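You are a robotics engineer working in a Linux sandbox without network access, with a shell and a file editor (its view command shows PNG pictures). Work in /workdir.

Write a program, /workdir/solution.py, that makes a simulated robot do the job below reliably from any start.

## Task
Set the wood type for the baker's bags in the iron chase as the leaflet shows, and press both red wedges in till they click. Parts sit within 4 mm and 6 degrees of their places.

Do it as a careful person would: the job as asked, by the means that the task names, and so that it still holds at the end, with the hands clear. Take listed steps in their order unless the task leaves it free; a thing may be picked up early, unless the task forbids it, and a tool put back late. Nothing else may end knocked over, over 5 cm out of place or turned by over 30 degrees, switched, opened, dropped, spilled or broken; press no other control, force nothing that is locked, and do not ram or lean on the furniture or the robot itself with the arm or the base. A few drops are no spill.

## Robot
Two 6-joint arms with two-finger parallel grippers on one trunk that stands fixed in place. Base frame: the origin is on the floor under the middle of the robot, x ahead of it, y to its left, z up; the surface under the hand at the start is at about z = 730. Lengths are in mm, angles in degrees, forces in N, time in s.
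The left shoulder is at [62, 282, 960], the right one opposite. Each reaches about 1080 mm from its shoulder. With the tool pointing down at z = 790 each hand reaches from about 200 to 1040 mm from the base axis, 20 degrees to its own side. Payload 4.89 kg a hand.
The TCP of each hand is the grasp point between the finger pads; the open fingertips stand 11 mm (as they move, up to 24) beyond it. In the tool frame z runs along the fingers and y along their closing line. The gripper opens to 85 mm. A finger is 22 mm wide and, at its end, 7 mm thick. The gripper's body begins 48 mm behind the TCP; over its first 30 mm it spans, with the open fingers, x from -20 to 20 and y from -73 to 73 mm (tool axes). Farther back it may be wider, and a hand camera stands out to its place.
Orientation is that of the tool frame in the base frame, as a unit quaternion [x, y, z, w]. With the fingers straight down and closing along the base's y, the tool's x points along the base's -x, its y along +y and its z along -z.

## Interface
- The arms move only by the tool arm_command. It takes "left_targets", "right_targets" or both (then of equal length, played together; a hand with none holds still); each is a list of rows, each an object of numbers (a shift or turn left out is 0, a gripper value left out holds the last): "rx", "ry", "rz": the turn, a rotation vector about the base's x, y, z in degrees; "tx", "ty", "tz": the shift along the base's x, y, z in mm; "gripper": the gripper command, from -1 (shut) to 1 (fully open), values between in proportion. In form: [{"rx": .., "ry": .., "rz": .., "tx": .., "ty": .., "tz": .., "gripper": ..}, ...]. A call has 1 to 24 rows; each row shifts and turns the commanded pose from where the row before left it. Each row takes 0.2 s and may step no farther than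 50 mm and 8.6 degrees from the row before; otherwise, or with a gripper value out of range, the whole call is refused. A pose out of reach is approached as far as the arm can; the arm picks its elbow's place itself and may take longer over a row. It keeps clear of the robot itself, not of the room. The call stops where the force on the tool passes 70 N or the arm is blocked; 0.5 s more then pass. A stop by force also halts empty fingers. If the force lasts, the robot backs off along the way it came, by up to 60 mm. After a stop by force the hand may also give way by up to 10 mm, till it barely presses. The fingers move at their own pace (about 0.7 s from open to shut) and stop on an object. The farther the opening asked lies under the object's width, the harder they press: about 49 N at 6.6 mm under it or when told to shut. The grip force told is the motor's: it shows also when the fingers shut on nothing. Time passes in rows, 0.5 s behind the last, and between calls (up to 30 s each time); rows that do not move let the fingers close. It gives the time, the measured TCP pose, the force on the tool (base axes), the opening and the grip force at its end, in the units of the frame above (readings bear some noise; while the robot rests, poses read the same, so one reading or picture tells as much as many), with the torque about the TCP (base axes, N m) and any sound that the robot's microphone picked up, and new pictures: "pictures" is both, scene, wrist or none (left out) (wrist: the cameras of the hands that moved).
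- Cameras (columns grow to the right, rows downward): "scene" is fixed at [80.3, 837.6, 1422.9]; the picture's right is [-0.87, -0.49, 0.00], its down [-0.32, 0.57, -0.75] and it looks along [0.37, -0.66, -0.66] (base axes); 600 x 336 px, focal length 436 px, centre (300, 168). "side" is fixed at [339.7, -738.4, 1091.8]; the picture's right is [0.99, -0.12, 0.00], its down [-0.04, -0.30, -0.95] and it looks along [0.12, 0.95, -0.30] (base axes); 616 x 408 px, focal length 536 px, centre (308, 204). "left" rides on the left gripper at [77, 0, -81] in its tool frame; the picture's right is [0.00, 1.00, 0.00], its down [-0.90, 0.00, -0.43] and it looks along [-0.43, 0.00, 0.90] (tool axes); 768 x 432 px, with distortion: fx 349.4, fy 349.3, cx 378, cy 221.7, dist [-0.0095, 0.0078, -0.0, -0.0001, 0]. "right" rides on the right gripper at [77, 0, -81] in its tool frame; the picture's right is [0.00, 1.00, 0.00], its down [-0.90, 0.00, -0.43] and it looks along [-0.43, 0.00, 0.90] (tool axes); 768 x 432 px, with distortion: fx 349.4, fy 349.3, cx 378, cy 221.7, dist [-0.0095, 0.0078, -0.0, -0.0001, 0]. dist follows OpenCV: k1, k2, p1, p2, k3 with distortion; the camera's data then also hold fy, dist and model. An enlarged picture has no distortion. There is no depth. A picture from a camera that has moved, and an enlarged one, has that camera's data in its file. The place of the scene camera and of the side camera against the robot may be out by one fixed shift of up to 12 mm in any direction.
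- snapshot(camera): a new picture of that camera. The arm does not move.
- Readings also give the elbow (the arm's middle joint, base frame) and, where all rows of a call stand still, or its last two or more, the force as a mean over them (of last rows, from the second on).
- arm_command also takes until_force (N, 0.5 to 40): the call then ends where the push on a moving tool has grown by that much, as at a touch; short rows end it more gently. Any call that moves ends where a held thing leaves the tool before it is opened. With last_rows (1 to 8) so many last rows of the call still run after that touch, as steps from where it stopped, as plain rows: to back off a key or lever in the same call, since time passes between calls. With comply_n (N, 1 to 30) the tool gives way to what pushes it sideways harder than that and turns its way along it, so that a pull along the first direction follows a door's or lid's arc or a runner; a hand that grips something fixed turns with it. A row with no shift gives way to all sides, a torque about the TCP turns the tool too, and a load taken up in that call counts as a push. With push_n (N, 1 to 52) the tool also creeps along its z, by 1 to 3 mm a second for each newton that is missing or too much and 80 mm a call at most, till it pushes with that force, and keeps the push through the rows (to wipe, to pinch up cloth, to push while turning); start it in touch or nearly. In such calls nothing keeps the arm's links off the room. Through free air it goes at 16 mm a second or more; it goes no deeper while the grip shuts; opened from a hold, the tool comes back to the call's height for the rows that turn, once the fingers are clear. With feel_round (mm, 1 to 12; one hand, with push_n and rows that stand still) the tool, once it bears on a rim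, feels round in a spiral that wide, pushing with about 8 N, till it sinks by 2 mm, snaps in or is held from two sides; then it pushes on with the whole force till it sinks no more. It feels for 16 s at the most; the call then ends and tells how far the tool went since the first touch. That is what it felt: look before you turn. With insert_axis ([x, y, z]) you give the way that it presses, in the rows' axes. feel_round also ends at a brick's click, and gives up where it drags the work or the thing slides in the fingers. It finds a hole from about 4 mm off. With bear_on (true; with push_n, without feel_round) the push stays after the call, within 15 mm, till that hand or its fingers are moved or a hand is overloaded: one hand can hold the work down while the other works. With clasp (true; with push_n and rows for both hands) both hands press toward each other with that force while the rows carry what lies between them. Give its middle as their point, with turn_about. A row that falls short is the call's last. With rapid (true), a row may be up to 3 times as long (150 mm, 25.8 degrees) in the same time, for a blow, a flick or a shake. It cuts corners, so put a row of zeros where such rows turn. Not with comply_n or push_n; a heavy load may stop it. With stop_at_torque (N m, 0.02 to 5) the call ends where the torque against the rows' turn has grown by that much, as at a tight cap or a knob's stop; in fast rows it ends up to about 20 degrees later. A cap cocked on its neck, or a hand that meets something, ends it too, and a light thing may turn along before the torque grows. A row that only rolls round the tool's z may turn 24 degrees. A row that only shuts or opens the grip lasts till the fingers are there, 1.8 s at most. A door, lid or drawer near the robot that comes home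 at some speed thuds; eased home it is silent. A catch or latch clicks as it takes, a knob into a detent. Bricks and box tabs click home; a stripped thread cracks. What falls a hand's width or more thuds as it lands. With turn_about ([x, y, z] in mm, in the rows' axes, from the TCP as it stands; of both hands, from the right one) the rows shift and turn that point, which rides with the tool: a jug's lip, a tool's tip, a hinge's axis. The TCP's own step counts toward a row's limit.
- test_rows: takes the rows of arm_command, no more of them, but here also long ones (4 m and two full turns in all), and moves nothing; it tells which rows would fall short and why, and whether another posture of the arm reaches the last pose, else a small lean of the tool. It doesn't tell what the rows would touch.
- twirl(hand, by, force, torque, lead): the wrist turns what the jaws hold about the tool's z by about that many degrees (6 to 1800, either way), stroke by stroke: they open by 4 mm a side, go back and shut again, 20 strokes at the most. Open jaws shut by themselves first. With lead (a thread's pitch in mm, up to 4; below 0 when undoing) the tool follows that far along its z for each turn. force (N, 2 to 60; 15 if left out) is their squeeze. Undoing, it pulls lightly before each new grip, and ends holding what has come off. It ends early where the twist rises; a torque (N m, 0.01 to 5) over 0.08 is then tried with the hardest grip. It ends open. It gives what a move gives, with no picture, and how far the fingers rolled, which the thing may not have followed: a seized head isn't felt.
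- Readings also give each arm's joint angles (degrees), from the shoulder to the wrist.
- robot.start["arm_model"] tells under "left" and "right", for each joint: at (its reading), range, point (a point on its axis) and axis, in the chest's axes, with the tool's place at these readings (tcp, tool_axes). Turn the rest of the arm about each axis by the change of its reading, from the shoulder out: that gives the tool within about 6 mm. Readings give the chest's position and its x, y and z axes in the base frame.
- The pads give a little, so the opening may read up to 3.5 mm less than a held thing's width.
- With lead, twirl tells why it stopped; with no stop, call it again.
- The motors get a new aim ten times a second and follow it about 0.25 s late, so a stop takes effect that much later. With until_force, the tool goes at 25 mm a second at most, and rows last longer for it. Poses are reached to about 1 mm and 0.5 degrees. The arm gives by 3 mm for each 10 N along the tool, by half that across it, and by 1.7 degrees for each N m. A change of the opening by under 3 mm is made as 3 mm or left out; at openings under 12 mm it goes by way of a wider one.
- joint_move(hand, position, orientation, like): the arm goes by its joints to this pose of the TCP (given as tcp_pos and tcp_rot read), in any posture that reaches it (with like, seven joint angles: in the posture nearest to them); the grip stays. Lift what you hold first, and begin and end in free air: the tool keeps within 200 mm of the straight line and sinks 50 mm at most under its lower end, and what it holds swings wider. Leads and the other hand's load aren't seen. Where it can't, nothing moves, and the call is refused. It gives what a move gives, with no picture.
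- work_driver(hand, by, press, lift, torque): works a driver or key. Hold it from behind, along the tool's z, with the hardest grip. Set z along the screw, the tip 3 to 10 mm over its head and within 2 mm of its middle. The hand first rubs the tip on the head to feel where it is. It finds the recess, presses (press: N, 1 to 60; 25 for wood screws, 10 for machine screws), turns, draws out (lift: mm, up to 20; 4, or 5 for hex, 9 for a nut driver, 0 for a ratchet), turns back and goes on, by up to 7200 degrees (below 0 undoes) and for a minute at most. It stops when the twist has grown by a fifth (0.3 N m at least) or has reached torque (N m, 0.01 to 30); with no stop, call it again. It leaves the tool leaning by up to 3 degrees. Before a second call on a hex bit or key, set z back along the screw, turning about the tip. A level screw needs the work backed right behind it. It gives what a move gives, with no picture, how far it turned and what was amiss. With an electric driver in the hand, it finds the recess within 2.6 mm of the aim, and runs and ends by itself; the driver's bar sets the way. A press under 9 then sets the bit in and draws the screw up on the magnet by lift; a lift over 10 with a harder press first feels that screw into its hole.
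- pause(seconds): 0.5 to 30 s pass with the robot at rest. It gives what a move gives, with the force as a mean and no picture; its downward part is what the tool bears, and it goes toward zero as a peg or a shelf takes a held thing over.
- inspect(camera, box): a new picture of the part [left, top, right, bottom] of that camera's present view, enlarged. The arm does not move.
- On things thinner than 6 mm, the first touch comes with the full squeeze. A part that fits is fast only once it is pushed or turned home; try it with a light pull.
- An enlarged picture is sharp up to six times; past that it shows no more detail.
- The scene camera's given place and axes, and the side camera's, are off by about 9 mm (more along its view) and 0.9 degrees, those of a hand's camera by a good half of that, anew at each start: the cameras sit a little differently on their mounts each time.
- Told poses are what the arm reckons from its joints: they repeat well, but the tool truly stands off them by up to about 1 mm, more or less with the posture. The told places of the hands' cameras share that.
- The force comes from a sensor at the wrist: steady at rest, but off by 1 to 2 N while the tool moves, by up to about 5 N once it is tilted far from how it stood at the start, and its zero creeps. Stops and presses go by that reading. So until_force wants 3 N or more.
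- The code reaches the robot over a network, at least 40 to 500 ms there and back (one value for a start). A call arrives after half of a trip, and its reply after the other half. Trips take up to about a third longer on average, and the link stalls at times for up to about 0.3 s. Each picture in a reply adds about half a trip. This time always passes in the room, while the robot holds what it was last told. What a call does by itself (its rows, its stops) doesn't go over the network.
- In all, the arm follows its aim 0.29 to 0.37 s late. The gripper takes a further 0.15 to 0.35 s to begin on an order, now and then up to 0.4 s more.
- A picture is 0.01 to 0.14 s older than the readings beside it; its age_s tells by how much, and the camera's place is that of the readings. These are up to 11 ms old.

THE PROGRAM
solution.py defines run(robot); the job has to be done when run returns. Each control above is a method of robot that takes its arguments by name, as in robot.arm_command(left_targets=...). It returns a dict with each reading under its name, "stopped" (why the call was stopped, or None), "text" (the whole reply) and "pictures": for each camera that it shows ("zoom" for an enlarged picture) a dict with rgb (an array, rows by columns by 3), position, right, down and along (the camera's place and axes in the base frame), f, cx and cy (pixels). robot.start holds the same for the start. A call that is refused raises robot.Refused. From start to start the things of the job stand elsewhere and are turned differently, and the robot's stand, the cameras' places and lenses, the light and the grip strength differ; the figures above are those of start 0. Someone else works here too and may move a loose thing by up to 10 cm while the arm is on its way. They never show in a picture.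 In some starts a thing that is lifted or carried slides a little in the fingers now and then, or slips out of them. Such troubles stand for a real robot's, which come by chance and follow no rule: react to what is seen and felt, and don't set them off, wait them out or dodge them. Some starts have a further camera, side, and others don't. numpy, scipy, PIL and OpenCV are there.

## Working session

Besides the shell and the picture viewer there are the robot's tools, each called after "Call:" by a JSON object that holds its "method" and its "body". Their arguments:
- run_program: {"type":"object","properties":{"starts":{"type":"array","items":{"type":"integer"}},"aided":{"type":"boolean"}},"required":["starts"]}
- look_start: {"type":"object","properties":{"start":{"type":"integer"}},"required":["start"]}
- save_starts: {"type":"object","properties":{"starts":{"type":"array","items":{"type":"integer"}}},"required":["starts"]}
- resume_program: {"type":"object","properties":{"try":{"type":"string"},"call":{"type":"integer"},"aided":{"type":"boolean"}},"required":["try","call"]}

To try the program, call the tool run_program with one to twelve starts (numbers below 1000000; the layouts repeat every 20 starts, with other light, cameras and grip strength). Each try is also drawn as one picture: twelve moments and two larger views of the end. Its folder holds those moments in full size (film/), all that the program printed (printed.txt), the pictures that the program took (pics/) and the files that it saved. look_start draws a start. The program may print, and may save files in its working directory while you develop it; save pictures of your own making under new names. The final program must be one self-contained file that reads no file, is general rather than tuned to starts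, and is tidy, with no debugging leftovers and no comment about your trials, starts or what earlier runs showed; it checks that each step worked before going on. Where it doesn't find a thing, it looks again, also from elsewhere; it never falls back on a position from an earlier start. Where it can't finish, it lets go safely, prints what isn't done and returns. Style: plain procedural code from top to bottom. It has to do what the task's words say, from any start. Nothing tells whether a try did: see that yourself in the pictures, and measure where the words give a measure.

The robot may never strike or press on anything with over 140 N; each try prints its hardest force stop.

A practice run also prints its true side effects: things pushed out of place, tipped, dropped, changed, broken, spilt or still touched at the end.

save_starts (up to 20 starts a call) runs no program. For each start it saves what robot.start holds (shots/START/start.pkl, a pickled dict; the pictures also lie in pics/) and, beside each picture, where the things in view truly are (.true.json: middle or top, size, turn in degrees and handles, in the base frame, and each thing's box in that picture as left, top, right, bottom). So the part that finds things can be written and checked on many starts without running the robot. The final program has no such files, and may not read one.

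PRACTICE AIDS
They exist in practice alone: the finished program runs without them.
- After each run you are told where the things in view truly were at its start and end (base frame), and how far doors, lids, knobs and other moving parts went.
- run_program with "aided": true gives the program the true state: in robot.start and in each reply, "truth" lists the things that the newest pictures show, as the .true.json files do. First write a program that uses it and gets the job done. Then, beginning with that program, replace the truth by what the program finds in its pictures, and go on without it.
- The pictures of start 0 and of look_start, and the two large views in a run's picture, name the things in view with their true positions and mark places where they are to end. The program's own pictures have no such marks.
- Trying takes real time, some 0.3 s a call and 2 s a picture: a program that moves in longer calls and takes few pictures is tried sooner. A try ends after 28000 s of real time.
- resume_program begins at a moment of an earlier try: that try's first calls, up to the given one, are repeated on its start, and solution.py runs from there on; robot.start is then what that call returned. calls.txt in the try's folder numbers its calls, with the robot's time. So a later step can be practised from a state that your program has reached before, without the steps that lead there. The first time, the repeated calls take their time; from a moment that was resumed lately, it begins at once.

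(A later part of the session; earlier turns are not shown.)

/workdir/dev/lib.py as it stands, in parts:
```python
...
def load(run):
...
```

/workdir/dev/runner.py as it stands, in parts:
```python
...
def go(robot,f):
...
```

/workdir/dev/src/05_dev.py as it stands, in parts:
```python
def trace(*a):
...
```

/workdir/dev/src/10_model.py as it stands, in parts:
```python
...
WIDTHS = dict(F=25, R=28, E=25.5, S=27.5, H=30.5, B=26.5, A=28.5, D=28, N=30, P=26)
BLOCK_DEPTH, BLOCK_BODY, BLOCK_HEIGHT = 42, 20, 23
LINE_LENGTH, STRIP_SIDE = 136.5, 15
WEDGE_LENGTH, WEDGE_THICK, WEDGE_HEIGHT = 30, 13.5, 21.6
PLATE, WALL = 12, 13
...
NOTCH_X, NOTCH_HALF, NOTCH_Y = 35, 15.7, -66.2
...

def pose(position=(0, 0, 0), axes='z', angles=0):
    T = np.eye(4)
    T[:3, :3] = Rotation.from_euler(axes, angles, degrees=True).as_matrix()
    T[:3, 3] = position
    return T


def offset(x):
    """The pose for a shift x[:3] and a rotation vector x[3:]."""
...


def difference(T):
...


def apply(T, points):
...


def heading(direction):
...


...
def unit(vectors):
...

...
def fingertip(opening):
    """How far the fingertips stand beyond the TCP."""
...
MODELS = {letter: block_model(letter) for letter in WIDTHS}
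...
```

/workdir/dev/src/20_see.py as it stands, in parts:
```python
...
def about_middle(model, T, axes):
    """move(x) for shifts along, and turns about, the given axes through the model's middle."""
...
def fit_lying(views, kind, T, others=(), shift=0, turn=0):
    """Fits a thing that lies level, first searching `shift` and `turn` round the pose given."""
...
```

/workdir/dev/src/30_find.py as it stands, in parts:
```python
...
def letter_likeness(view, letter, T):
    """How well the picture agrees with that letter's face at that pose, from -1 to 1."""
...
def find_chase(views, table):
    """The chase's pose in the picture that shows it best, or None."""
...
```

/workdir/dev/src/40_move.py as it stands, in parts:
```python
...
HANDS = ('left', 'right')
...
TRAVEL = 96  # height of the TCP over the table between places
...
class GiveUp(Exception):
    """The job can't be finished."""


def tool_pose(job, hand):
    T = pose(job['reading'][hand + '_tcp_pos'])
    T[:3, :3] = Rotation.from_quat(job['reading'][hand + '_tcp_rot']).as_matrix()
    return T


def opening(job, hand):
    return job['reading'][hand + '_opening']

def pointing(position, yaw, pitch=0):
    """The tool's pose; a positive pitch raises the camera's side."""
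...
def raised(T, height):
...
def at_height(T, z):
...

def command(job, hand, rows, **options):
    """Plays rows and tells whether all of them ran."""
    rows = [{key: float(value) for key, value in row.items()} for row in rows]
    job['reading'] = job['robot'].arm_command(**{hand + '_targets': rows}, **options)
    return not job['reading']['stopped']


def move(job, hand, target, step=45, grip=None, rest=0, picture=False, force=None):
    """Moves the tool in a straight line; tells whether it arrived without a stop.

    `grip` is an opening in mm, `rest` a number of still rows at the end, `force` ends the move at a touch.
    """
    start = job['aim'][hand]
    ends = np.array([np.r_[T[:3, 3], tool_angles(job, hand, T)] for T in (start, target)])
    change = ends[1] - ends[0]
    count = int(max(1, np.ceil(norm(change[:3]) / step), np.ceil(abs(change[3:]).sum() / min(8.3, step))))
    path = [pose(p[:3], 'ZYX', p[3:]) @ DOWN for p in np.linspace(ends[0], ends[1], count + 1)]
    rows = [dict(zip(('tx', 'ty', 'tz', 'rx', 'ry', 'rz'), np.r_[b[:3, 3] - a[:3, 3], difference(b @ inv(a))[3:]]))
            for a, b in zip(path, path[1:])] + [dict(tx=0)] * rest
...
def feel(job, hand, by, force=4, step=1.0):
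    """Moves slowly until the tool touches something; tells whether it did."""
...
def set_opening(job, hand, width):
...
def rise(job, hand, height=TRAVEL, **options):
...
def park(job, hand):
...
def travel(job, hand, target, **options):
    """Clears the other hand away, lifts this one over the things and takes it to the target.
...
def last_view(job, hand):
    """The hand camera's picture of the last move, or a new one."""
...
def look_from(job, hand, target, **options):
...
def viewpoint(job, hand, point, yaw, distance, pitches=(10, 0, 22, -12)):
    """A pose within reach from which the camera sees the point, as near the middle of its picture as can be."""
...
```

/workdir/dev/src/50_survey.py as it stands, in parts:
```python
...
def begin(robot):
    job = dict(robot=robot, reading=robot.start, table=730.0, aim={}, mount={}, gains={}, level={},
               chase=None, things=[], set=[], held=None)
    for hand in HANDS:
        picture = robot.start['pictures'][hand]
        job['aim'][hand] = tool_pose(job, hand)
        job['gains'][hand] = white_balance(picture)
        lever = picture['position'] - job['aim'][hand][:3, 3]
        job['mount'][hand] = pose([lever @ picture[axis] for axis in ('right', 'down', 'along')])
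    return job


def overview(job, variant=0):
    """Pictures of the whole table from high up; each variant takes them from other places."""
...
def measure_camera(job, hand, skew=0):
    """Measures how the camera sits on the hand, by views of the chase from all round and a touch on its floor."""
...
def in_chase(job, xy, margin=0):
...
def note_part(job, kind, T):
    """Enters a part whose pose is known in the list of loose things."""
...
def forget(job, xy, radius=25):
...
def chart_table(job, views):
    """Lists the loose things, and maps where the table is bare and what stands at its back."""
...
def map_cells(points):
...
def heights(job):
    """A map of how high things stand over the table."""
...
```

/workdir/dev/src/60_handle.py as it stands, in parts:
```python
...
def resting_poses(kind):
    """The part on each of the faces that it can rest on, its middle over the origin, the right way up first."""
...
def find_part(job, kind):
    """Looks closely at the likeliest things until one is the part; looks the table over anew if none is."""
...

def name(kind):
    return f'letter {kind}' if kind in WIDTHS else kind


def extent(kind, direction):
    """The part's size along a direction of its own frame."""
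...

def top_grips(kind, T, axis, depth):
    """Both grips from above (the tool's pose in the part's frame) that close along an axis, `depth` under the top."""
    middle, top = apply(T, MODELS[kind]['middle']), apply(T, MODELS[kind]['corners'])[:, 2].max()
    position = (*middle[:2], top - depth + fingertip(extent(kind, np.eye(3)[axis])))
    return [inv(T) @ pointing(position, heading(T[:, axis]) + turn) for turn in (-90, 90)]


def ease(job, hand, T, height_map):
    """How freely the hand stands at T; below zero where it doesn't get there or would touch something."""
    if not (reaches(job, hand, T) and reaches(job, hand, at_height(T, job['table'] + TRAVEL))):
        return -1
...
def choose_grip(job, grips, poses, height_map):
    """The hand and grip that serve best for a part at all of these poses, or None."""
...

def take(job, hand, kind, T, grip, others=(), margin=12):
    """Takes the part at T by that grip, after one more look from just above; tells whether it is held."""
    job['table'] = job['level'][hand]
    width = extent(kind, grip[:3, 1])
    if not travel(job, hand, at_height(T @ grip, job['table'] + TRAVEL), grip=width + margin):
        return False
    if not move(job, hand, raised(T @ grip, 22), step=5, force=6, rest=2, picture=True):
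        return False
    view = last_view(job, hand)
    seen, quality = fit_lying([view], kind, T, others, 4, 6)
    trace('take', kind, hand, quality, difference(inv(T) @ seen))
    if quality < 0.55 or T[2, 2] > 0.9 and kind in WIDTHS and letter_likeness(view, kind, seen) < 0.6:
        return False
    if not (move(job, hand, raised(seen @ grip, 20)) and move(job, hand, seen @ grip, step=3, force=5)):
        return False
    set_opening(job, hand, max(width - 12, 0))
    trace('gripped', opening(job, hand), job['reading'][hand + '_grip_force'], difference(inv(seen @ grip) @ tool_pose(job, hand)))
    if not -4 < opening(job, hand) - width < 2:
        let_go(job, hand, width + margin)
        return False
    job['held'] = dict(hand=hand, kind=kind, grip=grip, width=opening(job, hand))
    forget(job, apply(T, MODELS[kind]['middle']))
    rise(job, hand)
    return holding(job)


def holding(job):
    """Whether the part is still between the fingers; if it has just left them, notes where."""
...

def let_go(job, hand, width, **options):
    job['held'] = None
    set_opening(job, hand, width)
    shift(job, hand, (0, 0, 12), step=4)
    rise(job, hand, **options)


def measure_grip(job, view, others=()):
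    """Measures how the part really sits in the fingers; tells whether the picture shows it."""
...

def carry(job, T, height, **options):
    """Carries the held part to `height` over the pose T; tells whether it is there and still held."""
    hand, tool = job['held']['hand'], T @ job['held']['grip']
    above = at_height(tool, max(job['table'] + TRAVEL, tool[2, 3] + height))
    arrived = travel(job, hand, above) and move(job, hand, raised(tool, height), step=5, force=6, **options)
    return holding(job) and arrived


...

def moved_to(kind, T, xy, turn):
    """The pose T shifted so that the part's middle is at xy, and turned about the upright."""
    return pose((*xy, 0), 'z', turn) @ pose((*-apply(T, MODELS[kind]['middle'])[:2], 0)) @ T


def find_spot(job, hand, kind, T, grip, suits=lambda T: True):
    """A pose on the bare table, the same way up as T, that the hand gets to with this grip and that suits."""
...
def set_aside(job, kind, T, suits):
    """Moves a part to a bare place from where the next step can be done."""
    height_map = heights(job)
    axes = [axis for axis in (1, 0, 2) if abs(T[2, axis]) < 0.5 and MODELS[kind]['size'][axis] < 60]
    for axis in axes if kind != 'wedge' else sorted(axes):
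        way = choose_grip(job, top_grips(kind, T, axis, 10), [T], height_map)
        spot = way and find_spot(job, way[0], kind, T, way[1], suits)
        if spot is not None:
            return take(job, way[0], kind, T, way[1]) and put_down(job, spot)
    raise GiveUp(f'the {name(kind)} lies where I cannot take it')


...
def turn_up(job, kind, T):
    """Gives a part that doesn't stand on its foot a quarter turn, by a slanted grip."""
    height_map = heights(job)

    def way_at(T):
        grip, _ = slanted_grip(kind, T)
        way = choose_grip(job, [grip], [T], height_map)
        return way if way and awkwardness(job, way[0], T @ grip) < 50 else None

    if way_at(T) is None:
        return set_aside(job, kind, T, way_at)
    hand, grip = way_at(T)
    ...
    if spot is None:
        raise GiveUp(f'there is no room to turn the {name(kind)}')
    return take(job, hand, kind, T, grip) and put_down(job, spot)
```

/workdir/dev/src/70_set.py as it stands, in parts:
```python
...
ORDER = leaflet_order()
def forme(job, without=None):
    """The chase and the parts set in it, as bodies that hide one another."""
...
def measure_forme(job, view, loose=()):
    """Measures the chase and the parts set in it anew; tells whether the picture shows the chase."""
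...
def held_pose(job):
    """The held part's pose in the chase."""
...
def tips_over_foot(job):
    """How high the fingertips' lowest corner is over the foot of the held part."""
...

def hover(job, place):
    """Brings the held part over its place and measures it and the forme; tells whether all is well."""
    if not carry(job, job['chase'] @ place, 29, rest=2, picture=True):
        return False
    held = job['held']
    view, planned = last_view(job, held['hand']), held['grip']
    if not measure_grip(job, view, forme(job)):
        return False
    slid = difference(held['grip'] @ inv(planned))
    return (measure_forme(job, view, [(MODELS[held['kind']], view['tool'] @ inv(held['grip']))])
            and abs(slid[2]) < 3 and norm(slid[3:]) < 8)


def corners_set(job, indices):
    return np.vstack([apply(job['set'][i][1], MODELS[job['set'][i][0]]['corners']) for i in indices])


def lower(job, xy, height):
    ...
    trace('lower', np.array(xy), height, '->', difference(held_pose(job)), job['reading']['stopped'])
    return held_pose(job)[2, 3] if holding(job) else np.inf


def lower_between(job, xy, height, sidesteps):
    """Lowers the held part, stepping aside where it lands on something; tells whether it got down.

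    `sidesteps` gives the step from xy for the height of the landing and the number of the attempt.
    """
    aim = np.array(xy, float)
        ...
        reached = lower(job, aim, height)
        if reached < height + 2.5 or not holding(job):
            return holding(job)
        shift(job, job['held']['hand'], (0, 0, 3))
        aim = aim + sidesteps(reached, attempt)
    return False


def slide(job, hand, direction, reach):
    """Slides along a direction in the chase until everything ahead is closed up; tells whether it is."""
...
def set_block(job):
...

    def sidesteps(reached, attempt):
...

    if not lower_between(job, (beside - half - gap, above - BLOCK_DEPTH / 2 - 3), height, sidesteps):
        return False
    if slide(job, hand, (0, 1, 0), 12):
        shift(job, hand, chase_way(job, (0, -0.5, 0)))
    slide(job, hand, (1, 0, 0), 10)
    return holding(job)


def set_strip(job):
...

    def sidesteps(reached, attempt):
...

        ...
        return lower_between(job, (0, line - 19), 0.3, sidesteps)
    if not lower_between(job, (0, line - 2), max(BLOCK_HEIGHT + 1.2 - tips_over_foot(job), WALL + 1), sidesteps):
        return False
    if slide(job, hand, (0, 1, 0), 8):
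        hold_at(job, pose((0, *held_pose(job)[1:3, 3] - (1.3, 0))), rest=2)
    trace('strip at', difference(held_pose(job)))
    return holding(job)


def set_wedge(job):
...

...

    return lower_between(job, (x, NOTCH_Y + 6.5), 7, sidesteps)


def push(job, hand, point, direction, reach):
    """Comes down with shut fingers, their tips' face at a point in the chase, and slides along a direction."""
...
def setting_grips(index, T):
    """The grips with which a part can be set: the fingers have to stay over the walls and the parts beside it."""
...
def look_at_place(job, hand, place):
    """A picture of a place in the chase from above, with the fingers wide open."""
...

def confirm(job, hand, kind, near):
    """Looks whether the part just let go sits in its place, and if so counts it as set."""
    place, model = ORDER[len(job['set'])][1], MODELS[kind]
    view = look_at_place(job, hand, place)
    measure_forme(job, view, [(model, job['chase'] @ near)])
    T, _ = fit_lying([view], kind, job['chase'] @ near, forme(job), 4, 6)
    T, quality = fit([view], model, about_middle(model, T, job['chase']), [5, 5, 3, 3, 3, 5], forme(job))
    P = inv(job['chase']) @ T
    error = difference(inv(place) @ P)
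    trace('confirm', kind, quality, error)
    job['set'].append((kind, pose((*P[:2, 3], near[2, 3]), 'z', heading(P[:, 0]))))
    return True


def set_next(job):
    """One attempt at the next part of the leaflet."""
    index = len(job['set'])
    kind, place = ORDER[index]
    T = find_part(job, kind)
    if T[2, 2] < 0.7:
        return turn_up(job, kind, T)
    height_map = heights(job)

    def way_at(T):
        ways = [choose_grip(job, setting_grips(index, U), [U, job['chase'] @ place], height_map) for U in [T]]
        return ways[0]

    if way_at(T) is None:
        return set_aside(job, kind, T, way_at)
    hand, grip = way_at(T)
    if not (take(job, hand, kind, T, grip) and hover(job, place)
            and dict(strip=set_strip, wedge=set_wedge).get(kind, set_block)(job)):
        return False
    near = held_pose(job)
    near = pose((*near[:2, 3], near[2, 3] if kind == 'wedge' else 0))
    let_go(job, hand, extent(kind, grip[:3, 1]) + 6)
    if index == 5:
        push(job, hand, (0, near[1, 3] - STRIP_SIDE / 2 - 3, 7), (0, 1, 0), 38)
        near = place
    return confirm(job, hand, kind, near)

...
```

Call:
{"method": "resume_program", "body": {"try": "010_start0", "call": 350}}

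```text
start 0: the program ran to its end; ended at 821 s after 14 calls; force stops 0; side effects: none; picture: runs/011_start0/film.png
truly, at the start (base frame, mm): iron chase middle [554.0, 118.0, 742.0], turned -80.0 degrees; letter f block middle [616.0, 384.0, 742.0], turned -174.0 degrees; letter r block middle [710.0, 300.0, 742.0], turned -124.0 degrees; letter e block middle [439.0, -213.0, 742.0], turned -74.0 degrees; letter s block middle [663.0, -121.0, 742.0], turned -90.0 degrees; letter h block middle [610.0, -263.0, 742.0], turned 135.0 degrees; spacer strip middle [504.0, 312.0, 737.0], turned 150.0 degrees; letter b block middle [671.0, 525.0, 742.0], turned 8.0 degrees; letter r block middle [461.0, 415.0, 742.0], turned 122.0 degrees; letter e block middle [698.0, 144.0, 742.0], turned -174.0 degrees; letter a block middle [582.0, -120.0, 742.0], turned 48.0 degrees; letter d block middle [550.0, 597.0, 742.0], turned -127.0 degrees; spacer strip middle [323.0, -142.0, 737.0], turned 91.0 degrees; locking wedge middle [595.0, 455.0, 737.0], turned 33.0 degrees; locking wedge middle [687.0, 86.0, 737.0], turned 140.0 degrees; letter n block middle [568.0, -55.0, 742.0], turned -88.0 degrees
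truly, at the end (base frame, mm): iron chase middle [554.0, 118.0, 742.0], turned -80.0 degrees; letter f block middle [606.0, 70.0, 754.0], turned -80.0 degrees; letter r block middle [601.0, 96.0, 754.0], turned -80.0 degrees; letter e block middle [596.0, 122.0, 754.0], turned -80.0 degrees; letter s block middle [591.0, 148.0, 754.0], turned -80.0 degrees; letter h block middle [586.0, 177.0, 754.0], turned 100.0 degrees; spacer strip middle [511.0, 110.0, 749.0], turned -80.0 degrees; letter b block middle [550.0, 60.0, 754.0], turned -80.0 degrees; letter r block middle [545.0, 87.0, 754.0], turned -80.0 degrees; letter e block middle [540.0, 113.0, 754.0], turned -80.0 degrees; letter a block middle [535.0, 139.0, 754.0], turned -80.0 degrees; letter d block middle [530.0, 167.0, 754.0], turned -80.0 degrees; spacer strip middle [568.0, 120.0, 749.0], turned 100.0 degrees; locking wedge middle [595.0, 455.0, 737.0], turned 33.0 degrees; locking wedge middle [503.0, 73.0, 753.0], turned -79.0 degrees; letter p block middle [490.0, -55.0, 742.0], turned -94.0 degrees
```

```bash
cd /workdir; cat runs/011_start0/trace.txt | cut -c1-330; python3 - <<'E'
import pickle
L=pickle.load(open('runs/011_start0/rec.pkl','rb'))
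for i in range(5,12): print(i,[l for l in L[i][2]['text'].split('\n') if not l.startswith(('left','chest','right_joint','right_elbow','right_tcp_rot'))])
E
```

```text
[5] touch [-0.04 -0.19 -1.6  -0.23 -0.02  0.21]
[6] press 10 [-0.5  -0.47 -1.4  -0.1  -0.12  0.21] [-2.4, 1.2, 10.1] None {'stopped': None, 't': 802.2, 'pictures': {}}
[7] press 20 [-0.66 -0.7  -1.5  -0.22 -0.13  0.21] [-4.8, 2.8, 20.0] None {'stopped': None, 't': 804.5, 'pictures': {}}
[8] press 30 [ 0.01 -0.49 -0.2  -0.22 -0.13  0.32] [-8.0, 4.5, 30.1] None {'stopped': None, 't': 806.8, 'heard': 'snap', 'pictures': {}}
[9] press 40 [ 0.01 -0.49 -0.2  -0.21 -0.25  0.32] [-10.2, 5.8, 40.1] None {'stopped': None, 't': 809.1, 'pictures': {}}
[10] press 50 [ 0.01 -0.49 -0.1  -0.21 -0.25  0.21] [-12.6, 7.3, 49.8] None {'stopped': None, 't': 811.4, 'pictures': {}}
real 33 cpu 1
5 ['t: 799.9', 'right_tcp_pos: [390.8, -469.9, 990.6]', 'right_ft_force: [-0.6, -0.6, -0.6]', 'right_ft_torque: [0.06, -0.08, 0.03]', 'right_opening: 85.1', 'right_grip_force: 0.0', "stopped in row 15 (left hand): the force on the tool changed by as much as was asked; the commanded pose now lies on the row's line, as far along as the tool got"]
6 ['t: 802.2', 'right_tcp_pos: [390.6, -470.0, 990.7]', 'right_ft_force: [-0.3, -0.6, -0.3]', 'right_mean force: [-0.45, -0.61, -0.46]', 'right_ft_torque: [0.07, -0.05, 0.03]', 'right_opening: 85.1', 'right_grip_force: 0.0']
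7 ['t: 804.5', 'right_tcp_pos: [390.4, -469.9, 990.8]', 'right_ft_force: [-0.5, -0.6, -0.4]', 'right_mean force: [-0.44, -0.61, -0.42]', 'right_ft_torque: [0.06, -0.07, 0.03]', 'right_opening: 85.1', 'right_grip_force: 0.1']
8 ['t: 806.8', 'right_tcp_pos: [390.2, -469.9, 990.9]', 'right_ft_force: [-0.5, -0.4, -0.8]', 'right_mean force: [-0.44, -0.64, -0.43]', 'right_ft_torque: [0.03, -0.07, 0.03]', 'right_opening: 85.1', 'right_grip_force: 0.1', 'heard: snap']
9 ['t: 809.1', 'right_tcp_pos: [389.9, -470.1, 991.1]', 'right_ft_force: [-0.4, -0.7, -0.6]', 'right_mean force: [-0.44, -0.62, -0.45]', 'right_ft_torque: [0.07, -0.06, 0.03]', 'right_opening: 85.1', 'right_grip_force: 0.1']
10 ['t: 811.4', 'right_tcp_pos: [389.7, -470.1, 991.2]', 'right_ft_force: [-0.5, -0.7, -0.3]', 'right_mean force: [-0.43, -0.64, -0.44]', 'right_ft_torque: [0.09, -0.06, 0.03]', 'right_opening: 85.1', 'right_grip_force: 0.1']
11 ['t: 812.5', 'right_tcp_pos: [390.6, -469.9, 990.8]', 'right_ft_force: [-0.6, -0.5, -0.9]', 'right_ft_torque: [0.04, -0.08, 0.04]', 'right_opening: 85.1', 'right_grip_force: 0.0']
```

```bash
cd /workdir; tail -1 runs/010_start0/trace.txt; python3 - <<'E'
p='dev/src/40_move.py';s=open(p).read()
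s=s.replace('''    """The job can't be finished."""
''','''    """The job can't be finished."""


class Mishap(Exception):
    """A step went wrong; the part has to be looked for and taken anew."""


def expect(condition, trouble):
    if not condition:
        raise Mishap(trouble)
''')
a=s.index('def command');b=s.index('def move')
s=s[:a]+'''def command(job, hand, rows, **options):
    """Plays rows and tells whether all of them ran; notices clicks, and a part that leaves the fingers."""
    rows = [{key: float(value) for key, value in row.items()} for row in rows]
    job['reading'] = reading = job['robot'].arm_command(**{hand + '_targets': rows}, **options)
    job['clicked'] |= any(sound in str(reading.get('heard')) for sound in ('snap', 'click'))
    if reading.get('heard'): trace('HEARD', reading['heard'])
    held = job['held']
    if held and (opening(job, held['hand']) < held['width'] - 4 or 'left the tool' in str(reading['stopped'])):
        hand, job['held'] = held['hand'], None
        job['aim'][hand] = tool_pose(job, hand)
        job['stray'] = apply(job['aim'][hand] @ inv(held['grip']), MODELS[held['kind']]['middle'])[:2]
        trace('LOST', held['kind'], job['aim'][hand][:3, 3], 'in chase', apply(inv(job['chase']), job['aim'][hand][:3, 3]), 'after', reading['t'] - held['t'], opening(job, hand), reading['stopped'])
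        set_opening(job, hand, held['width'] + 6)
        raise Mishap(f"the {name(held['kind'])} slipped out of the fingers")
    return not reading['stopped']


'''+s[b:]
open(p,'w').write(s)
p='dev/src/10_model.py';s=open(p).read()
s=s.replace('''def pose(position''','''def name(kind):
    return f'letter {kind}' if kind in WIDTHS else kind


def pose(position''',1)
open(p,'w').write(s)
p='dev/src/50_survey.py';s=open(p).read()
s=s.replace("held=None)","held=None, stray=None, clicked=False, locked=set())")
open(p,'w').write(s)

p='dev/src/60_handle.py';s=open(p).read()
s=s.replace('''def name(kind):
    return f'letter {kind}' if kind in WIDTHS else kind


''','')
s=s.replace('''def top_grips(kind, T, axis, depth):
    """Both grips from above (the tool's pose in the part's frame) that close along an axis, `depth` under the top."""
    middle, top = apply(T, MODELS[kind]['middle']), apply(T, MODELS[kind]['corners'])[:, 2].max()
    position = (*middle[:2], top - depth + fingertip(extent(kind, np.eye(3)[axis])))
    return [inv(T) @ pointing(position, heading(T[:, axis]) + turn) for turn in (-90, 90)]
''','''def top_grips(kind, T, axis, depth):
    """Both grips from above (the tool's pose in the part's frame) that close along an axis, `depth` under the top.

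    A strip is taken a little off its middle, so that the camera sees both of its ends.
    """
    middle, top = apply(T, MODELS[kind]['middle']), apply(T, MODELS[kind]['corners'])[:, 2].max()
    position = (*middle[:2], top - depth + fingertip(extent(kind, np.eye(3)[axis])))
    aside = pose((-4 * (kind == 'strip'), 0, 0))
    return [inv(T) @ pointing(position, heading(T[:, axis]) + turn) @ aside for turn in (-90, 90)]
''')
a=s.index('def take');b=s.index('def let_go')
s=s[:a]+'''def take(job, hand, kind, T, grip, others=(), margin=12):
    """Takes the part at T by that grip, after one more look from just above, and lifts it."""
    job['table'] = job['level'][hand]
    width = extent(kind, grip[:3, 1])
    expect(travel(job, hand, at_height(T @ grip, job['table'] + TRAVEL), grip=width + margin)
           and move(job, hand, raised(T @ grip, 22), step=5, force=6, rest=2, picture=True),
           f'the way to the {name(kind)} is blocked')
    view = last_view(job, hand)
    seen, quality = fit_lying([view], kind, T, others, 4, 6)
    trace('take', kind, hand, quality, difference(inv(T) @ seen))
    expect(quality > 0.6 and (T[2, 2] < 0.9 or kind not in WIDTHS or letter_likeness(view, kind, seen) > 0.6),
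           f'the {name(kind)} is no longer where it was')
    expect(move(job, hand, raised(seen @ grip, 20)) and move(job, hand, seen @ grip, step=3, force=5),
           f'a finger came down on something at the {name(kind)}')
    set_opening(job, hand, max(width - 12, 0))
    trace('gripped', opening(job, hand), job['reading'][hand + '_grip_force'], difference(inv(seen @ grip) @ tool_pose(job, hand)))
    if not -4 < opening(job, hand) - width < 2:
        let_go(job, hand, width + margin)
        raise Mishap(f'the fingers missed the {name(kind)}')
    lag = difference(inv(seen @ grip) @ tool_pose(job, hand))
    job['held'] = dict(hand=hand, kind=kind, grip=grip @ offset(lag * (1, 0, 1, 0, 1, 0)), width=opening(job, hand))
    job['held']['t'] = job['reading']['t']  # trace
    forget(job, apply(T, MODELS[kind]['middle']))
    rise(job, hand)


'''+s[b:]
a=s.index('def carry(');b=s.index('def moved_to')
s=s[:a]+'''def carry(job, T, height):
    """Carries the held part to `height` over the pose T and gives a picture from there."""
    hand, tool = job['held']['hand'], T @ job['held']['grip']
    expect(travel(job, hand, at_height(tool, max(job['table'] + TRAVEL, tool[2, 3] + height)))
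           and move(job, hand, raised(tool, height), step=5, force=6, rest=2, picture=True), 'the way is blocked')
    return last_view(job, hand)


def put_down(job, T):
    """Sets the held part on the table at T."""
    hand, kind, width = (job['held'][key] for key in ('hand', 'kind', 'width'))
    view = carry(job, T, 28)
    measure_grip(job, view)
    tool = T @ job['held']['grip']
    if move(job, hand, raised(tool, 25)) and move(job, hand, raised(tool, 4), step=4, force=5):
        feel(job, hand, (0, 0, -8))
    trace('down', difference(inv(tool) @ tool_pose(job, hand)))
    if tool_pose(job, hand)[2, 3] > tool[2, 3] + 9:
        job['top'][tuple(map_cells(T[:2, 3])[::-1])] = 0
        raise Mishap('something lies where the part was to go')
    note_part(job, kind, T)
    let_go(job, hand, width + 12)


def nearest_rest(kind, T):
    """The pose T tipped onto the face that is most nearly down."""
    up = max((rest[2, :3] for rest in resting_poses(kind)), key=lambda up: up @ T[2, :3])
    middle, axis = apply(T, MODELS[kind]['middle']), np.cross(T[:3, :3] @ up, (0, 0, 1))
    tip = unit(axis) * np.degrees(np.arccos(np.clip(up @ T[2, :3], -1, 1)))
    return pose(middle) @ offset(np.r_[0, 0, 0, tip]) @ pose(-middle) @ T


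def put_back(job):
    """Sets the held part down on a bare place."""
    hand, kind, grip = (job['held'][key] for key in ('hand', 'kind', 'grip'))
    rise(job, hand)
    spot = find_spot(job, hand, kind, nearest_rest(kind, tool_pose(job, hand) @ inv(grip)), grip)
    if spot is None:
        raise GiveUp(f'there is no room to put the {name(kind)} down')
    put_down(job, spot)


'''+s[b:]
s=s.replace("            return take(job, way[0], kind, T, way[1]) and put_down(job, spot)","            take(job, way[0], kind, T, way[1])\n            return put_down(job, spot)")
s=s.replace("    return take(job, hand, kind, T, grip) and put_down(job, spot)","    take(job, hand, kind, T, grip)\n    put_down(job, spot)")
open(p,'w').write(s)

p='dev/src/70_set.py';s=open(p).read()
a=s.index('def hover');b=s.index('def corners_set')
s=s[:a]+'''def hover(job, place):
    """Brings the held part over its place, and measures it and the forme from there."""
    view = carry(job, job['chase'] @ place, 29)
    held, planned = job['held'], job['held']['grip']
    expect(measure_grip(job, view, forme(job)), 'the part has shifted in the fingers')
    slid = difference(held['grip'] @ inv(planned))
    expect(abs(slid[2]) < 3.5 and norm(slid[3:]) < 8, 'the part has slid in the fingers')
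    expect(measure_forme(job, view, [(MODELS[held['kind']], view['tool'] @ inv(held['grip']))]),
           'the chase is not where it was')


'''+s[b:]
s=s.replace("    return held_pose(job)[2, 3] if holding(job) else np.inf","    return held_pose(job)[2, 3]")
s=s.replace('''    """Lowers the held part, stepping aside where it lands on something; tells whether it got down.

    `sidesteps` gives the step from xy for the height of the landing and the number of the attempt.''','''    """Lowers the held part, stepping aside where it lands on something.

    `sidesteps` gives the step to take for the height of the landing and the number of the attempt.''')
s=s.replace('''        if reached < height + 2.5 or not holding(job):
            return holding(job)
''','''        if reached < height + 2.5:
            return
''').replace('''        aim = aim + sidesteps(reached, attempt)
    return False
''','''        aim = aim + sidesteps(reached, attempt)
    raise Mishap('the part does not go down into its place')
''')
s=s.replace('''    if not lower_between(job, (beside - half - gap, above - BLOCK_DEPTH / 2 - 3), height, sidesteps):
        return False
''','''    lower_between(job, (beside - half - gap, above - BLOCK_DEPTH / 2 - 3), height, sidesteps)
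''').replace('''    slide(job, hand, (1, 0, 0), 10)
    return holding(job)
''','''    slide(job, hand, (1, 0, 0), 10)
''').replace('''    if not lower_between(job, (0, line - 2), max(BLOCK_HEIGHT + 1.2 - tips_over_foot(job), WALL + 1), sidesteps):
        return False
''','''    lower_between(job, (0, line - 2), max(BLOCK_HEIGHT + 1.2 - tips_over_foot(job), WALL + 1), sidesteps)
''').replace('''    trace('strip at', difference(held_pose(job)))
    return holding(job)
''','''    trace('strip at', difference(held_pose(job)))
''').replace("    return lower_between(job, (x, NOTCH_Y + 6.5), 7, sidesteps)","    lower_between(job, (x, NOTCH_Y + 7), max(3, STRIP_SIDE + 1.5 - tips_over_foot(job)), sidesteps)")
a=s.index('def confirm')
s=s[:a]+'''def confirm(job, hand, kind, near):
    """Looks whether the part just let go sits in its place, and counts it as set."""
    place, model = ORDER[len(job['set'])][1], MODELS[kind]
    view = look_at_place(job, hand, place)
    measure_forme(job, view, [(model, job['chase'] @ near)])
    T, _ = fit_lying([view], kind, job['chase'] @ near, forme(job), 2, 3)
    T, quality = fit([view], model, about_middle(model, T, job['chase']), [5, 5, 1, 0.3, 0.3, 5], forme(job))
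    P = inv(job['chase']) @ T
    error = difference(inv(place) @ P)
    trace('confirm', kind, quality, error)
    if quality < 0.6 or abs(error[:3]).max() > 3.3 or abs(error[3:]).max() > 4:
        job['stray'] = T[:2, 3]
        raise Mishap(f'the {name(kind)} does not sit in its place')
    job['set'].append((kind, pose((*P[:2, 3], near[2, 3]), 'z', heading(P[:, 0]))))


def set_next(job):
    """One step towards setting the next part of the leaflet."""
    index = len(job['set'])
    kind, place = ORDER[index]
    if job['stray'] is not None:
        xy, job['stray'] = job['stray'], None
        ahead = heading(xy)
        hand = HANDS[bool(xy[1] < 0)]
        for turn in (-70, 70, 0):
            target = viewpoint(job, hand, np.r_[xy, job['table'] + 20], ahead + turn, 220)
            if target is not None: look_from(job, hand, target, grip=85)
        trace('STRAY', kind, xy)
        if in_chase(job, xy, 15): raise GiveUp('in chase')
        note_part(job, kind, pose((*xy, 0)))
    T = find_part(job, kind)
    if T[2, 2] < 0.7:
        return turn_up(job, kind, T)
    height_map = heights(job)

    def way_at(T):
        return choose_grip(job, setting_grips(index, T), [T, job['chase'] @ place], height_map)

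    if way_at(T) is None:
        return set_aside(job, kind, T, way_at)
    hand, grip = way_at(T)
    take(job, hand, kind, T, grip)
    hover(job, place)
    job['clicked'] = False
    dict(strip=set_strip, wedge=set_wedge).get(kind, set_block)(job)
    near = pose((*held_pose(job)[:2, 3], 1.5 * (kind == 'wedge')))
    let_go(job, hand, extent(kind, grip[:3, 1]) + 6)
    if index == 5:
        push(job, hand, (0, near[1, 3] - STRIP_SIDE / 2 - 3, 7), (0, 1, 0), 38)
        near = place
    confirm(job, hand, kind, near)


def press_wedge(job, index):
    """Presses a wedge down with shut fingers, harder and harder until it clicks."""
    place = at_height(job['set'][index][1], 0)
    grips = [pointing((0, 0, WEDGE_HEIGHT + fingertip(0)), yaw) for yaw in (90, 270)]
    way = choose_grip(job, grips, [job['chase'] @ place], heights(job))
    if way is None:
        raise GiveUp('I cannot reach the wedge to press it')
    hand, job['table'] = way[0], job['level'][way[0]]
    tool = at_height(job['chase'], job['table'] + PLATE) @ place @ way[1]
    expect(travel(job, hand, at_height(tool, job['table'] + TRAVEL), grip=0), 'the way to the wedge is blocked')
    touched = not move(job, hand, raised(tool, 6), step=4, force=5) or feel(job, hand, (0, 0, -10))
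    trace('touch', touched, difference(inv(tool) @ tool_pose(job, hand)))
    for force in (15, 27, 39, 47, 52):
        if touched and not job['clicked']:
            command(job, hand, [dict(tx=0)] * 8, push_n=force)
            trace('press', force, difference(inv(tool) @ tool_pose(job, hand)), job['reading'][hand + '_ft_force'], job['reading']['stopped'])
    job['aim'][hand] = tool_pose(job, hand)
    rise(job, hand)
    expect(job['clicked'], 'the wedge did not click')
    job['locked'].add(index)
'''
open(p,'w').write(s)
E
cat > dev/src/90_run.py <<'E'


# ---------------------------------------------------------------- the job

def survey(job):
    """Finds the chase, measures both cameras and lists the loose things."""
    for variant in range(3):
        views = overview(job, variant)
        job['chase'] = find_chase(views, job['table'])
        if job['chase'] is not None:
            break
    else:
        raise GiveUp('I cannot find the chase')
    for hand in HANDS:
        if not any(measure_camera(job, hand, skew) for skew in (0, 0.2, 0.4)):
            raise GiveUp(f'I cannot get a good look at the chase with the {hand} hand')
    chart_table(job, views)


def next_step(job):
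    """Does what is due next; tells whether the job is finished."""
    loose_wedges = [index for index, (kind, _) in enumerate(job['set'])
                    if kind == 'wedge' and index not in job['locked']]
    if job['held']:
        put_back(job)
    elif loose_wedges:
        press_wedge(job, loose_wedges[0])
    elif len(job['set']) < len(ORDER):
        set_next(job)
    else:
        return True
    return False


def work(job):
    survey(job)
    progress, steps = None, 0
    while True:
        now = len(job['set']), len(job['locked'])
        progress, steps = now, steps + 1 if now == progress else 0
        if steps > 20:
            raise GiveUp('the same step keeps going wrong')
        try:
            if next_step(job):
                return
        except Mishap as mishap:
            print(f'Trying again: {mishap}.')
            trace('MISHAP', mishap)


def run_job(robot):
    job = begin(robot)
    try:
        work(job)
        print('FRESH BREAD is set, and both wedges have clicked in.')
        trace('DONE')
    except GiveUp as reason:
        print(f'Not finished: {reason}.')
        trace('GIVEUP', reason)
    for hand in HANDS:
        park(job, hand)
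E
cat > solution.py <<'E'
import sys; sys.path.insert(0,'/workdir/dev')
from runner import go
from lib import *
def run(robot): go(robot,run_job)
E
cat > dev/show.sh <<'E'
#!/bin/bash
# usage: show.sh run [pattern]
for f in /workdir/runs/$1*/trace.txt; do echo "== $f"; sed 's/stopped in row \([0-9]*\) (\(left\|right\) hand): the force on the tool changed.*/TOUCH row \1/; s/stopped in row \([0-9]*\) (\(left\|right\) hand): the held thing left.*/LEFT row \1/; s/np.float64//g' $f | grep -E "${2:-LOST|MISHAP|GIVEUP|DONE|real|Error|HEARD}" | cut -c1-${3:-170}; done
E
chmod +x dev/show.sh
```

```text
real 707 cpu 48
```

Call:
{"method": "run_program", "body": {"starts": [1,2,3,11]}}

```text
start 1: the program ran to its end; ended at 1245 s after 648 calls; force stops 0; side effects: pf wedge1 is still touched; picture: runs/012_start1/film.png
truly, at the start (base frame, mm): iron chase middle [680.0, 50.0, 742.0], turned -94.0 degrees; letter f block middle [869.0, 230.0, 742.0], turned -97.0 degrees; letter r block middle [490.0, 441.0, 742.0], turned -100.0 degrees; letter e block middle [512.0, -287.0, 742.0], turned 71.0 degrees; letter s block middle [640.0, -198.0, 742.0], turned -78.0 degrees; letter h block middle [441.0, -129.0, 742.0], turned 21.0 degrees; spacer strip middle [693.0, 263.0, 737.0], turned -16.0 degrees; letter b block middle [481.0, 67.0, 742.0], turned -123.0 degrees; letter r block middle [839.0, 99.0, 742.0], turned 176.0 degrees; letter e block middle [846.0, 175.0, 742.0], turned -25.0 degrees; letter a block middle [802.0, -198.0, 742.0], turned 174.0 degrees; letter d block middle [557.0, 258.0, 742.0], turned 175.0 degrees; spacer strip middle [770.0, -108.0, 737.0], turned -152.0 degrees; locking wedge middle [794.0, 424.0, 737.0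], turned -108.0 degrees; locking wedge middle [710.0, -274.0, 737.0], turned 23.0 degrees; letter n block middle [668.0, -105.0, 742.0], turned -88.0 degrees
truly, at the end (base frame, mm): iron chase middle [680.0, 50.0, 742.0], turned -94.0 degrees; letter f block middle [719.0, -9.0, 754.0], turned -94.0 degrees; letter r block middle [664.0, 23.0, 754.0], turned -94.0 degrees; letter e block middle [722.0, 44.0, 754.0], turned -94.0 degrees; letter s block middle [724.0, 70.0, 754.0], turned -94.0 degrees; letter h block middle [726.0, 99.0, 754.0], turned -94.0 degrees; spacer strip middle [637.0, 51.0, 756.0], turned -94.0 degrees; letter b block middle [662.0, -4.0, 754.0], turned -94.0 degrees; letter r block middle [720.0, 17.0, 754.0], turned -94.0 degrees; letter e block middle [665.0, 49.0, 754.0], turned -94.0 degrees; letter a block middle [667.0, 76.0, 754.0], turned -94.0 degrees; letter d block middle [669.0, 104.0, 754.0], turned -94.0 degrees; spacer strip middle [694.0, 49.0, 749.0], turned -94.0 degrees; locking wedge middle [794.0, 424.0, 737.0], turned -108.0 degrees; locking wedge middle [389.0, 469.0, 960.0], turned 90.0 degrees
Trying again: the letter H is no longer where it was.
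Trying again: the part does not go down into its place.
Trying again: the part does not go down into its place.
Trying again: the part does not go down into its place.
Trying again: the part does not go down into its place.
Trying again: the part does not go down into its place.
Trying again: the part does not go down into its place.
Trying again: the wedge slipped out of the fingers.
Trying again: the part does not go down into its place.
Trying again: the part does not go down into its place.
Trying again: the part does not go down into its place.
Trying again: the part does not go down into its place.
Not finished: the same step keeps going wrong.

start 2: the program ran to its end; ended at 1093 s after 429 calls; force stops 0; side effects: none; picture: runs/012_start2/film.png
truly, at the start (base frame, mm): iron chase middle [727.0, 97.0, 742.0], turned -179.0 degrees; letter f block middle [515.0, 360.0, 742.0], turned -141.0 degrees; letter r block middle [679.0, 231.0, 742.0], turned -20.0 degrees; letter e block middle [746.0, -203.0, 742.0], turned -80.0 degrees; letter s block middle [491.0, -135.0, 742.0], turned -128.0 degrees; letter h block middle [778.0, -277.0, 742.0], turned -9.0 degrees; spacer strip middle [722.0, 484.0, 737.0], turned 48.0 degrees; letter b block middle [570.0, 46.0, 742.0], turned 18.0 degrees; letter r block middle [730.0, 295.0, 742.0], turned -105.0 degrees; letter e block middle [882.0, 124.0, 742.0], turned 73.0 degrees; letter a block middle [558.0, -37.0, 742.0], turned 143.0 degrees; letter d block middle [758.0, 388.0, 742.0], turned 75.0 degrees; spacer strip middle [741.0, -125.0, 737.0], turned 164.0 degrees; locking wedge middle [790.0, 249.0, 737.0], turned 49.0 degrees; locking wedge middle [611.0, -117.0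, 737.0], turned 79.0 degrees; letter p block middle [640.0, -55.0, 742.0], turned -94.0 degrees
truly, at the end (base frame, mm): iron chase middle [727.0, 97.0, 742.0], turned -179.0 degrees; letter f block middle [671.0, 54.0, 754.0], turned -179.0 degrees; letter r block middle [697.0, 54.0, 754.0], turned -179.0 degrees; letter e block middle [724.0, 55.0, 754.0], turned -179.0 degrees; letter s block middle [751.0, 56.0, 754.0], turned 1.0 degrees; letter h block middle [780.0, 56.0, 754.0], turned -179.0 degrees; spacer strip middle [726.0, 141.0, 749.0], turned -179.0 degrees; letter b block middle [670.0, 110.0, 754.0], turned -178.0 degrees; letter r block middle [698.0, 111.0, 754.0], turned -179.0 degrees; letter e block middle [724.0, 112.0, 754.0], turned -179.0 degrees; letter a block middle [751.0, 112.0, 754.0], turned -179.0 degrees; letter d block middle [780.0, 113.0, 754.0], turned -179.0 degrees; spacer strip middle [727.0, 83.0, 749.0], turned 1.0 degrees; locking wedge middle [760.0, 157.0, 753.0], turned 2.0 degrees; locking wedge middle [690.0, 155.0, 753.0], turned 1.0 degrees
Trying again: the wedge slipped out of the fingers.
Trying again: the wedge slipped out of the fingers.
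FRESH BREAD is set, and both wedges have clicked in.

start 3: the program ran to its end; ended at 352 s after 137 calls; force stops 0; side effects: none; picture: runs/012_start3/film.png
truly, at the start (base frame, mm): iron chase middle [772.0, 39.0, 742.0], turned 107.0 degrees; letter f block middle [528.0, 12.0, 742.0], turned -24.0 degrees; letter r block middle [728.0, 257.0, 742.0], turned 41.0 degrees; letter e block middle [800.0, -238.0, 742.0], turned -17.0 degrees; letter s block middle [659.0, -260.0, 742.0], turned -132.0 degrees; letter h block middle [734.0, -129.0, 742.0], turned 89.0 degrees; spacer strip middle [486.0, 291.0, 737.0], turned -135.0 degrees; letter b block middle [602.0, 180.0, 742.0], turned -78.0 degrees; letter r block middle [682.0, 351.0, 742.0], turned 51.0 degrees; letter e block middle [734.0, 184.0, 742.0], turned 109.0 degrees; letter a block middle [649.0, -164.0, 742.0], turned -75.0 degrees; letter d block middle [619.0, 82.0, 742.0], turned 79.0 degrees; spacer strip middle [695.0, -388.0, 737.0], turned 177.0 degrees; locking wedge middle [694.0, 419.0, 737.0], turned 7.0 degrees; locking wedge middle [604.0, -52.0, 737.0], turned 18.0 degrees; letter n block middle [668.0, -105.0, 742.0], turned -88.0 degrees
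truly, at the end (base frame, mm): iron chase middle [772.0, 39.0, 742.0], turned 107.0 degrees; letter f block middle [715.0, 81.0, 754.0], turned 107.0 degrees; letter r block middle [723.0, 55.0, 754.0], turned 107.0 degrees; letter e block middle [800.0, -238.0, 742.0], turned -17.0 degrees; letter s block middle [739.0, 5.0, 754.0], turned -73.0 degrees; letter h block middle [748.0, -23.0, 754.0], turned -72.0 degrees; spacer strip middle [486.0, 291.0, 737.0], turned -135.0 degrees; letter b block middle [602.0, 180.0, 742.0], turned -78.0 degrees; letter r block middle [682.0, 351.0, 742.0], turned 51.0 degrees; letter e block middle [731.0, 30.0, 754.0], turned 107.0 degrees; letter a block middle [649.0, -164.0, 742.0], turned -75.0 degrees; letter d block middle [619.0, 82.0, 742.0], turned 79.0 degrees; spacer strip middle [695.0, -388.0, 737.0], turned 177.0 degrees; locking wedge middle [694.0, 419.0, 737.0], turned 7.0 degrees; locking wedge middle [604.0, -52.0, 737.0], turned 18.0 degrees
Trying again: the letter H does not sit in its place.
Not finished: in chase.

start 11: the program ran to its end; ended at 1213 s after 446 calls; force stops 0; side effects: none; picture: runs/012_start11/film.png
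truly, at the start (base frame, mm): iron chase middle [816.0, -43.0, 742.0], turned -162.0 degrees; letter f block middle [668.0, 363.0, 742.0], turned -7.0 degrees; letter r block middle [588.0, 214.0, 742.0], turned -2.0 degrees; letter e block middle [541.0, -14.0, 742.0], turned 19.0 degrees; letter s block middle [880.0, -235.0, 742.0], turned 122.0 degrees; letter h block middle [664.0, -153.0, 742.0], turned 92.0 degrees; spacer strip middle [851.0, 294.0, 737.0], turned 171.0 degrees; letter b block middle [586.0, 356.0, 742.0], turned -144.0 degrees; letter r block middle [799.0, 166.0, 742.0], turned 130.0 degrees; letter e block middle [613.0, -77.0, 742.0], turned -11.0 degrees; letter a block middle [642.0, -304.0, 742.0], turned -83.0 degrees; letter d block middle [763.0, 234.0, 742.0], turned -153.0 degrees; spacer strip middle [617.0, -359.0, 737.0], turned -178.0 degrees; locking wedge middle [638.0, 138.0, 737.0], turned 148.0 degrees; locking wedge middle [637.0, -480.0, 737.0], turned 7.0 degrees; letter n block middle [718.0, -205.0, 742.0], turned -88.0 degrees
truly, at the end (base frame, mm): iron chase middle [816.0, -43.0, 742.0], turned -162.0 degrees; letter f block middle [775.0, -101.0, 754.0], turned -162.0 degrees; letter r block middle [800.0, -93.0, 754.0], turned -162.0 degrees; letter e block middle [825.0, -85.0, 754.0], turned -162.0 degrees; letter s block middle [850.0, -76.0, 754.0], turned 18.0 degrees; letter h block middle [878.0, -68.0, 754.0], turned 18.0 degrees; spacer strip middle [803.0, -2.0, 749.0], turned 18.0 degrees; letter b block middle [758.0, -47.0, 754.0], turned -162.0 degrees; letter r block middle [784.0, -38.0, 754.0], turned -162.0 degrees; letter e block middle [809.0, -30.0, 754.0], turned -162.0 degrees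; letter a block middle [835.0, -22.0, 754.0], turned -162.0 degrees; letter d block middle [862.0, -13.0, 754.0], turned -162.0 degrees; spacer strip middle [819.0, -57.0, 749.0], turned -162.0 degrees; locking wedge middle [764.0, 2.0, 753.0], turned 18.0 degrees; locking wedge middle [831.0, 23.0, 753.0], turned 17.0 degrees; letter p block middle [640.0, -205.0, 742.0], turned -94.0 degrees
Trying again: the letter E slipped out of the fingers.
Trying again: the letter R slipped out of the fingers.
FRESH BREAD is set, and both wedges have clicked in.
```

```bash
cd /workdir; dev/show.sh 01[2-5]
```

```text
== /workdir/runs/012_start1/trace.txt
[107] MISHAP the letter H is no longer where it was
[311] MISHAP the part does not go down into its place
[347] MISHAP the part does not go down into its place
[383] MISHAP the part does not go down into its place
[419] MISHAP the part does not go down into its place
[455] MISHAP the part does not go down into its place
[491] MISHAP the part does not go down into its place
[507] LOST wedge [515.3  10.  825.5] in chase [  50.82 -162.38   83.4 ] after 1.30 18.40 LEFT row 3
[508] MISHAP the wedge slipped out of the fingers
[538] MISHAP the part does not go down into its place
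[574] MISHAP the part does not go down into its place
[610] MISHAP the part does not go down into its place
[646] MISHAP the part does not go down into its place
[646] GIVEUP the same step keeps going wrong
real 1026 cpu 56
== /workdir/runs/012_start11/trace.txt
[95] LOST E [607.1  26.2 826.9] in chase [ 178.17 -129.33   84.8 ] after 3.90 30.40 LEFT row 7
[96] MISHAP the letter E slipped out of the fingers
[243] LOST R [793.6  82.8 825.3] in chase [ -17.15 -127.69   83.2 ] after 5.60 30.40 LEFT row 15
[244] MISHAP the letter R slipped out of the fingers
[400] HEARD snap
[443] HEARD snap
[444] DONE
real 909 cpu 48
== /workdir/runs/012_start2/trace.txt
[296] LOST wedge [520.9 -43.3 825.3] in chase [211.   133.73  83.9 ] after 8.30 18.40 LEFT row 20
[297] MISHAP the wedge slipped out of the fingers
[316] LOST wedge [497.7  53.9 795.9] in chase [230.84  35.79  54.5 ] after 15.80 18.40 LEFT row 7
[317] MISHAP the wedge slipped out of the fingers
[367] HEARD snap
[426] HEARD snap
[427] DONE
real 840 cpu 46
== /workdir/runs/012_start3/trace.txt
[131] MISHAP the letter H does not sit in its place
[135] GIVEUP in chase
real 280 cpu 20
```

```bash
cd /workdir; dev/show.sh 012_start1/ '.' 150 | awk -F'[][]' '($2>=100 && $2<=112) || ($2>=258 && $2<=312)' | grep -v "] set "; dev/show.sh 012_start3/ '.' 150 | tail -14; ls runs | tail -5
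```

```text
== /workdir/runs/012_start3/*/trace.txt
011_start0
012_start1
012_start11
012_start2
012_start3sed: can't read /workdir/runs/012_start1/*/trace.txt: No such file or directory
sed: can't read /workdir/runs/012_start3/*/trace.txt: No such file or directory
```

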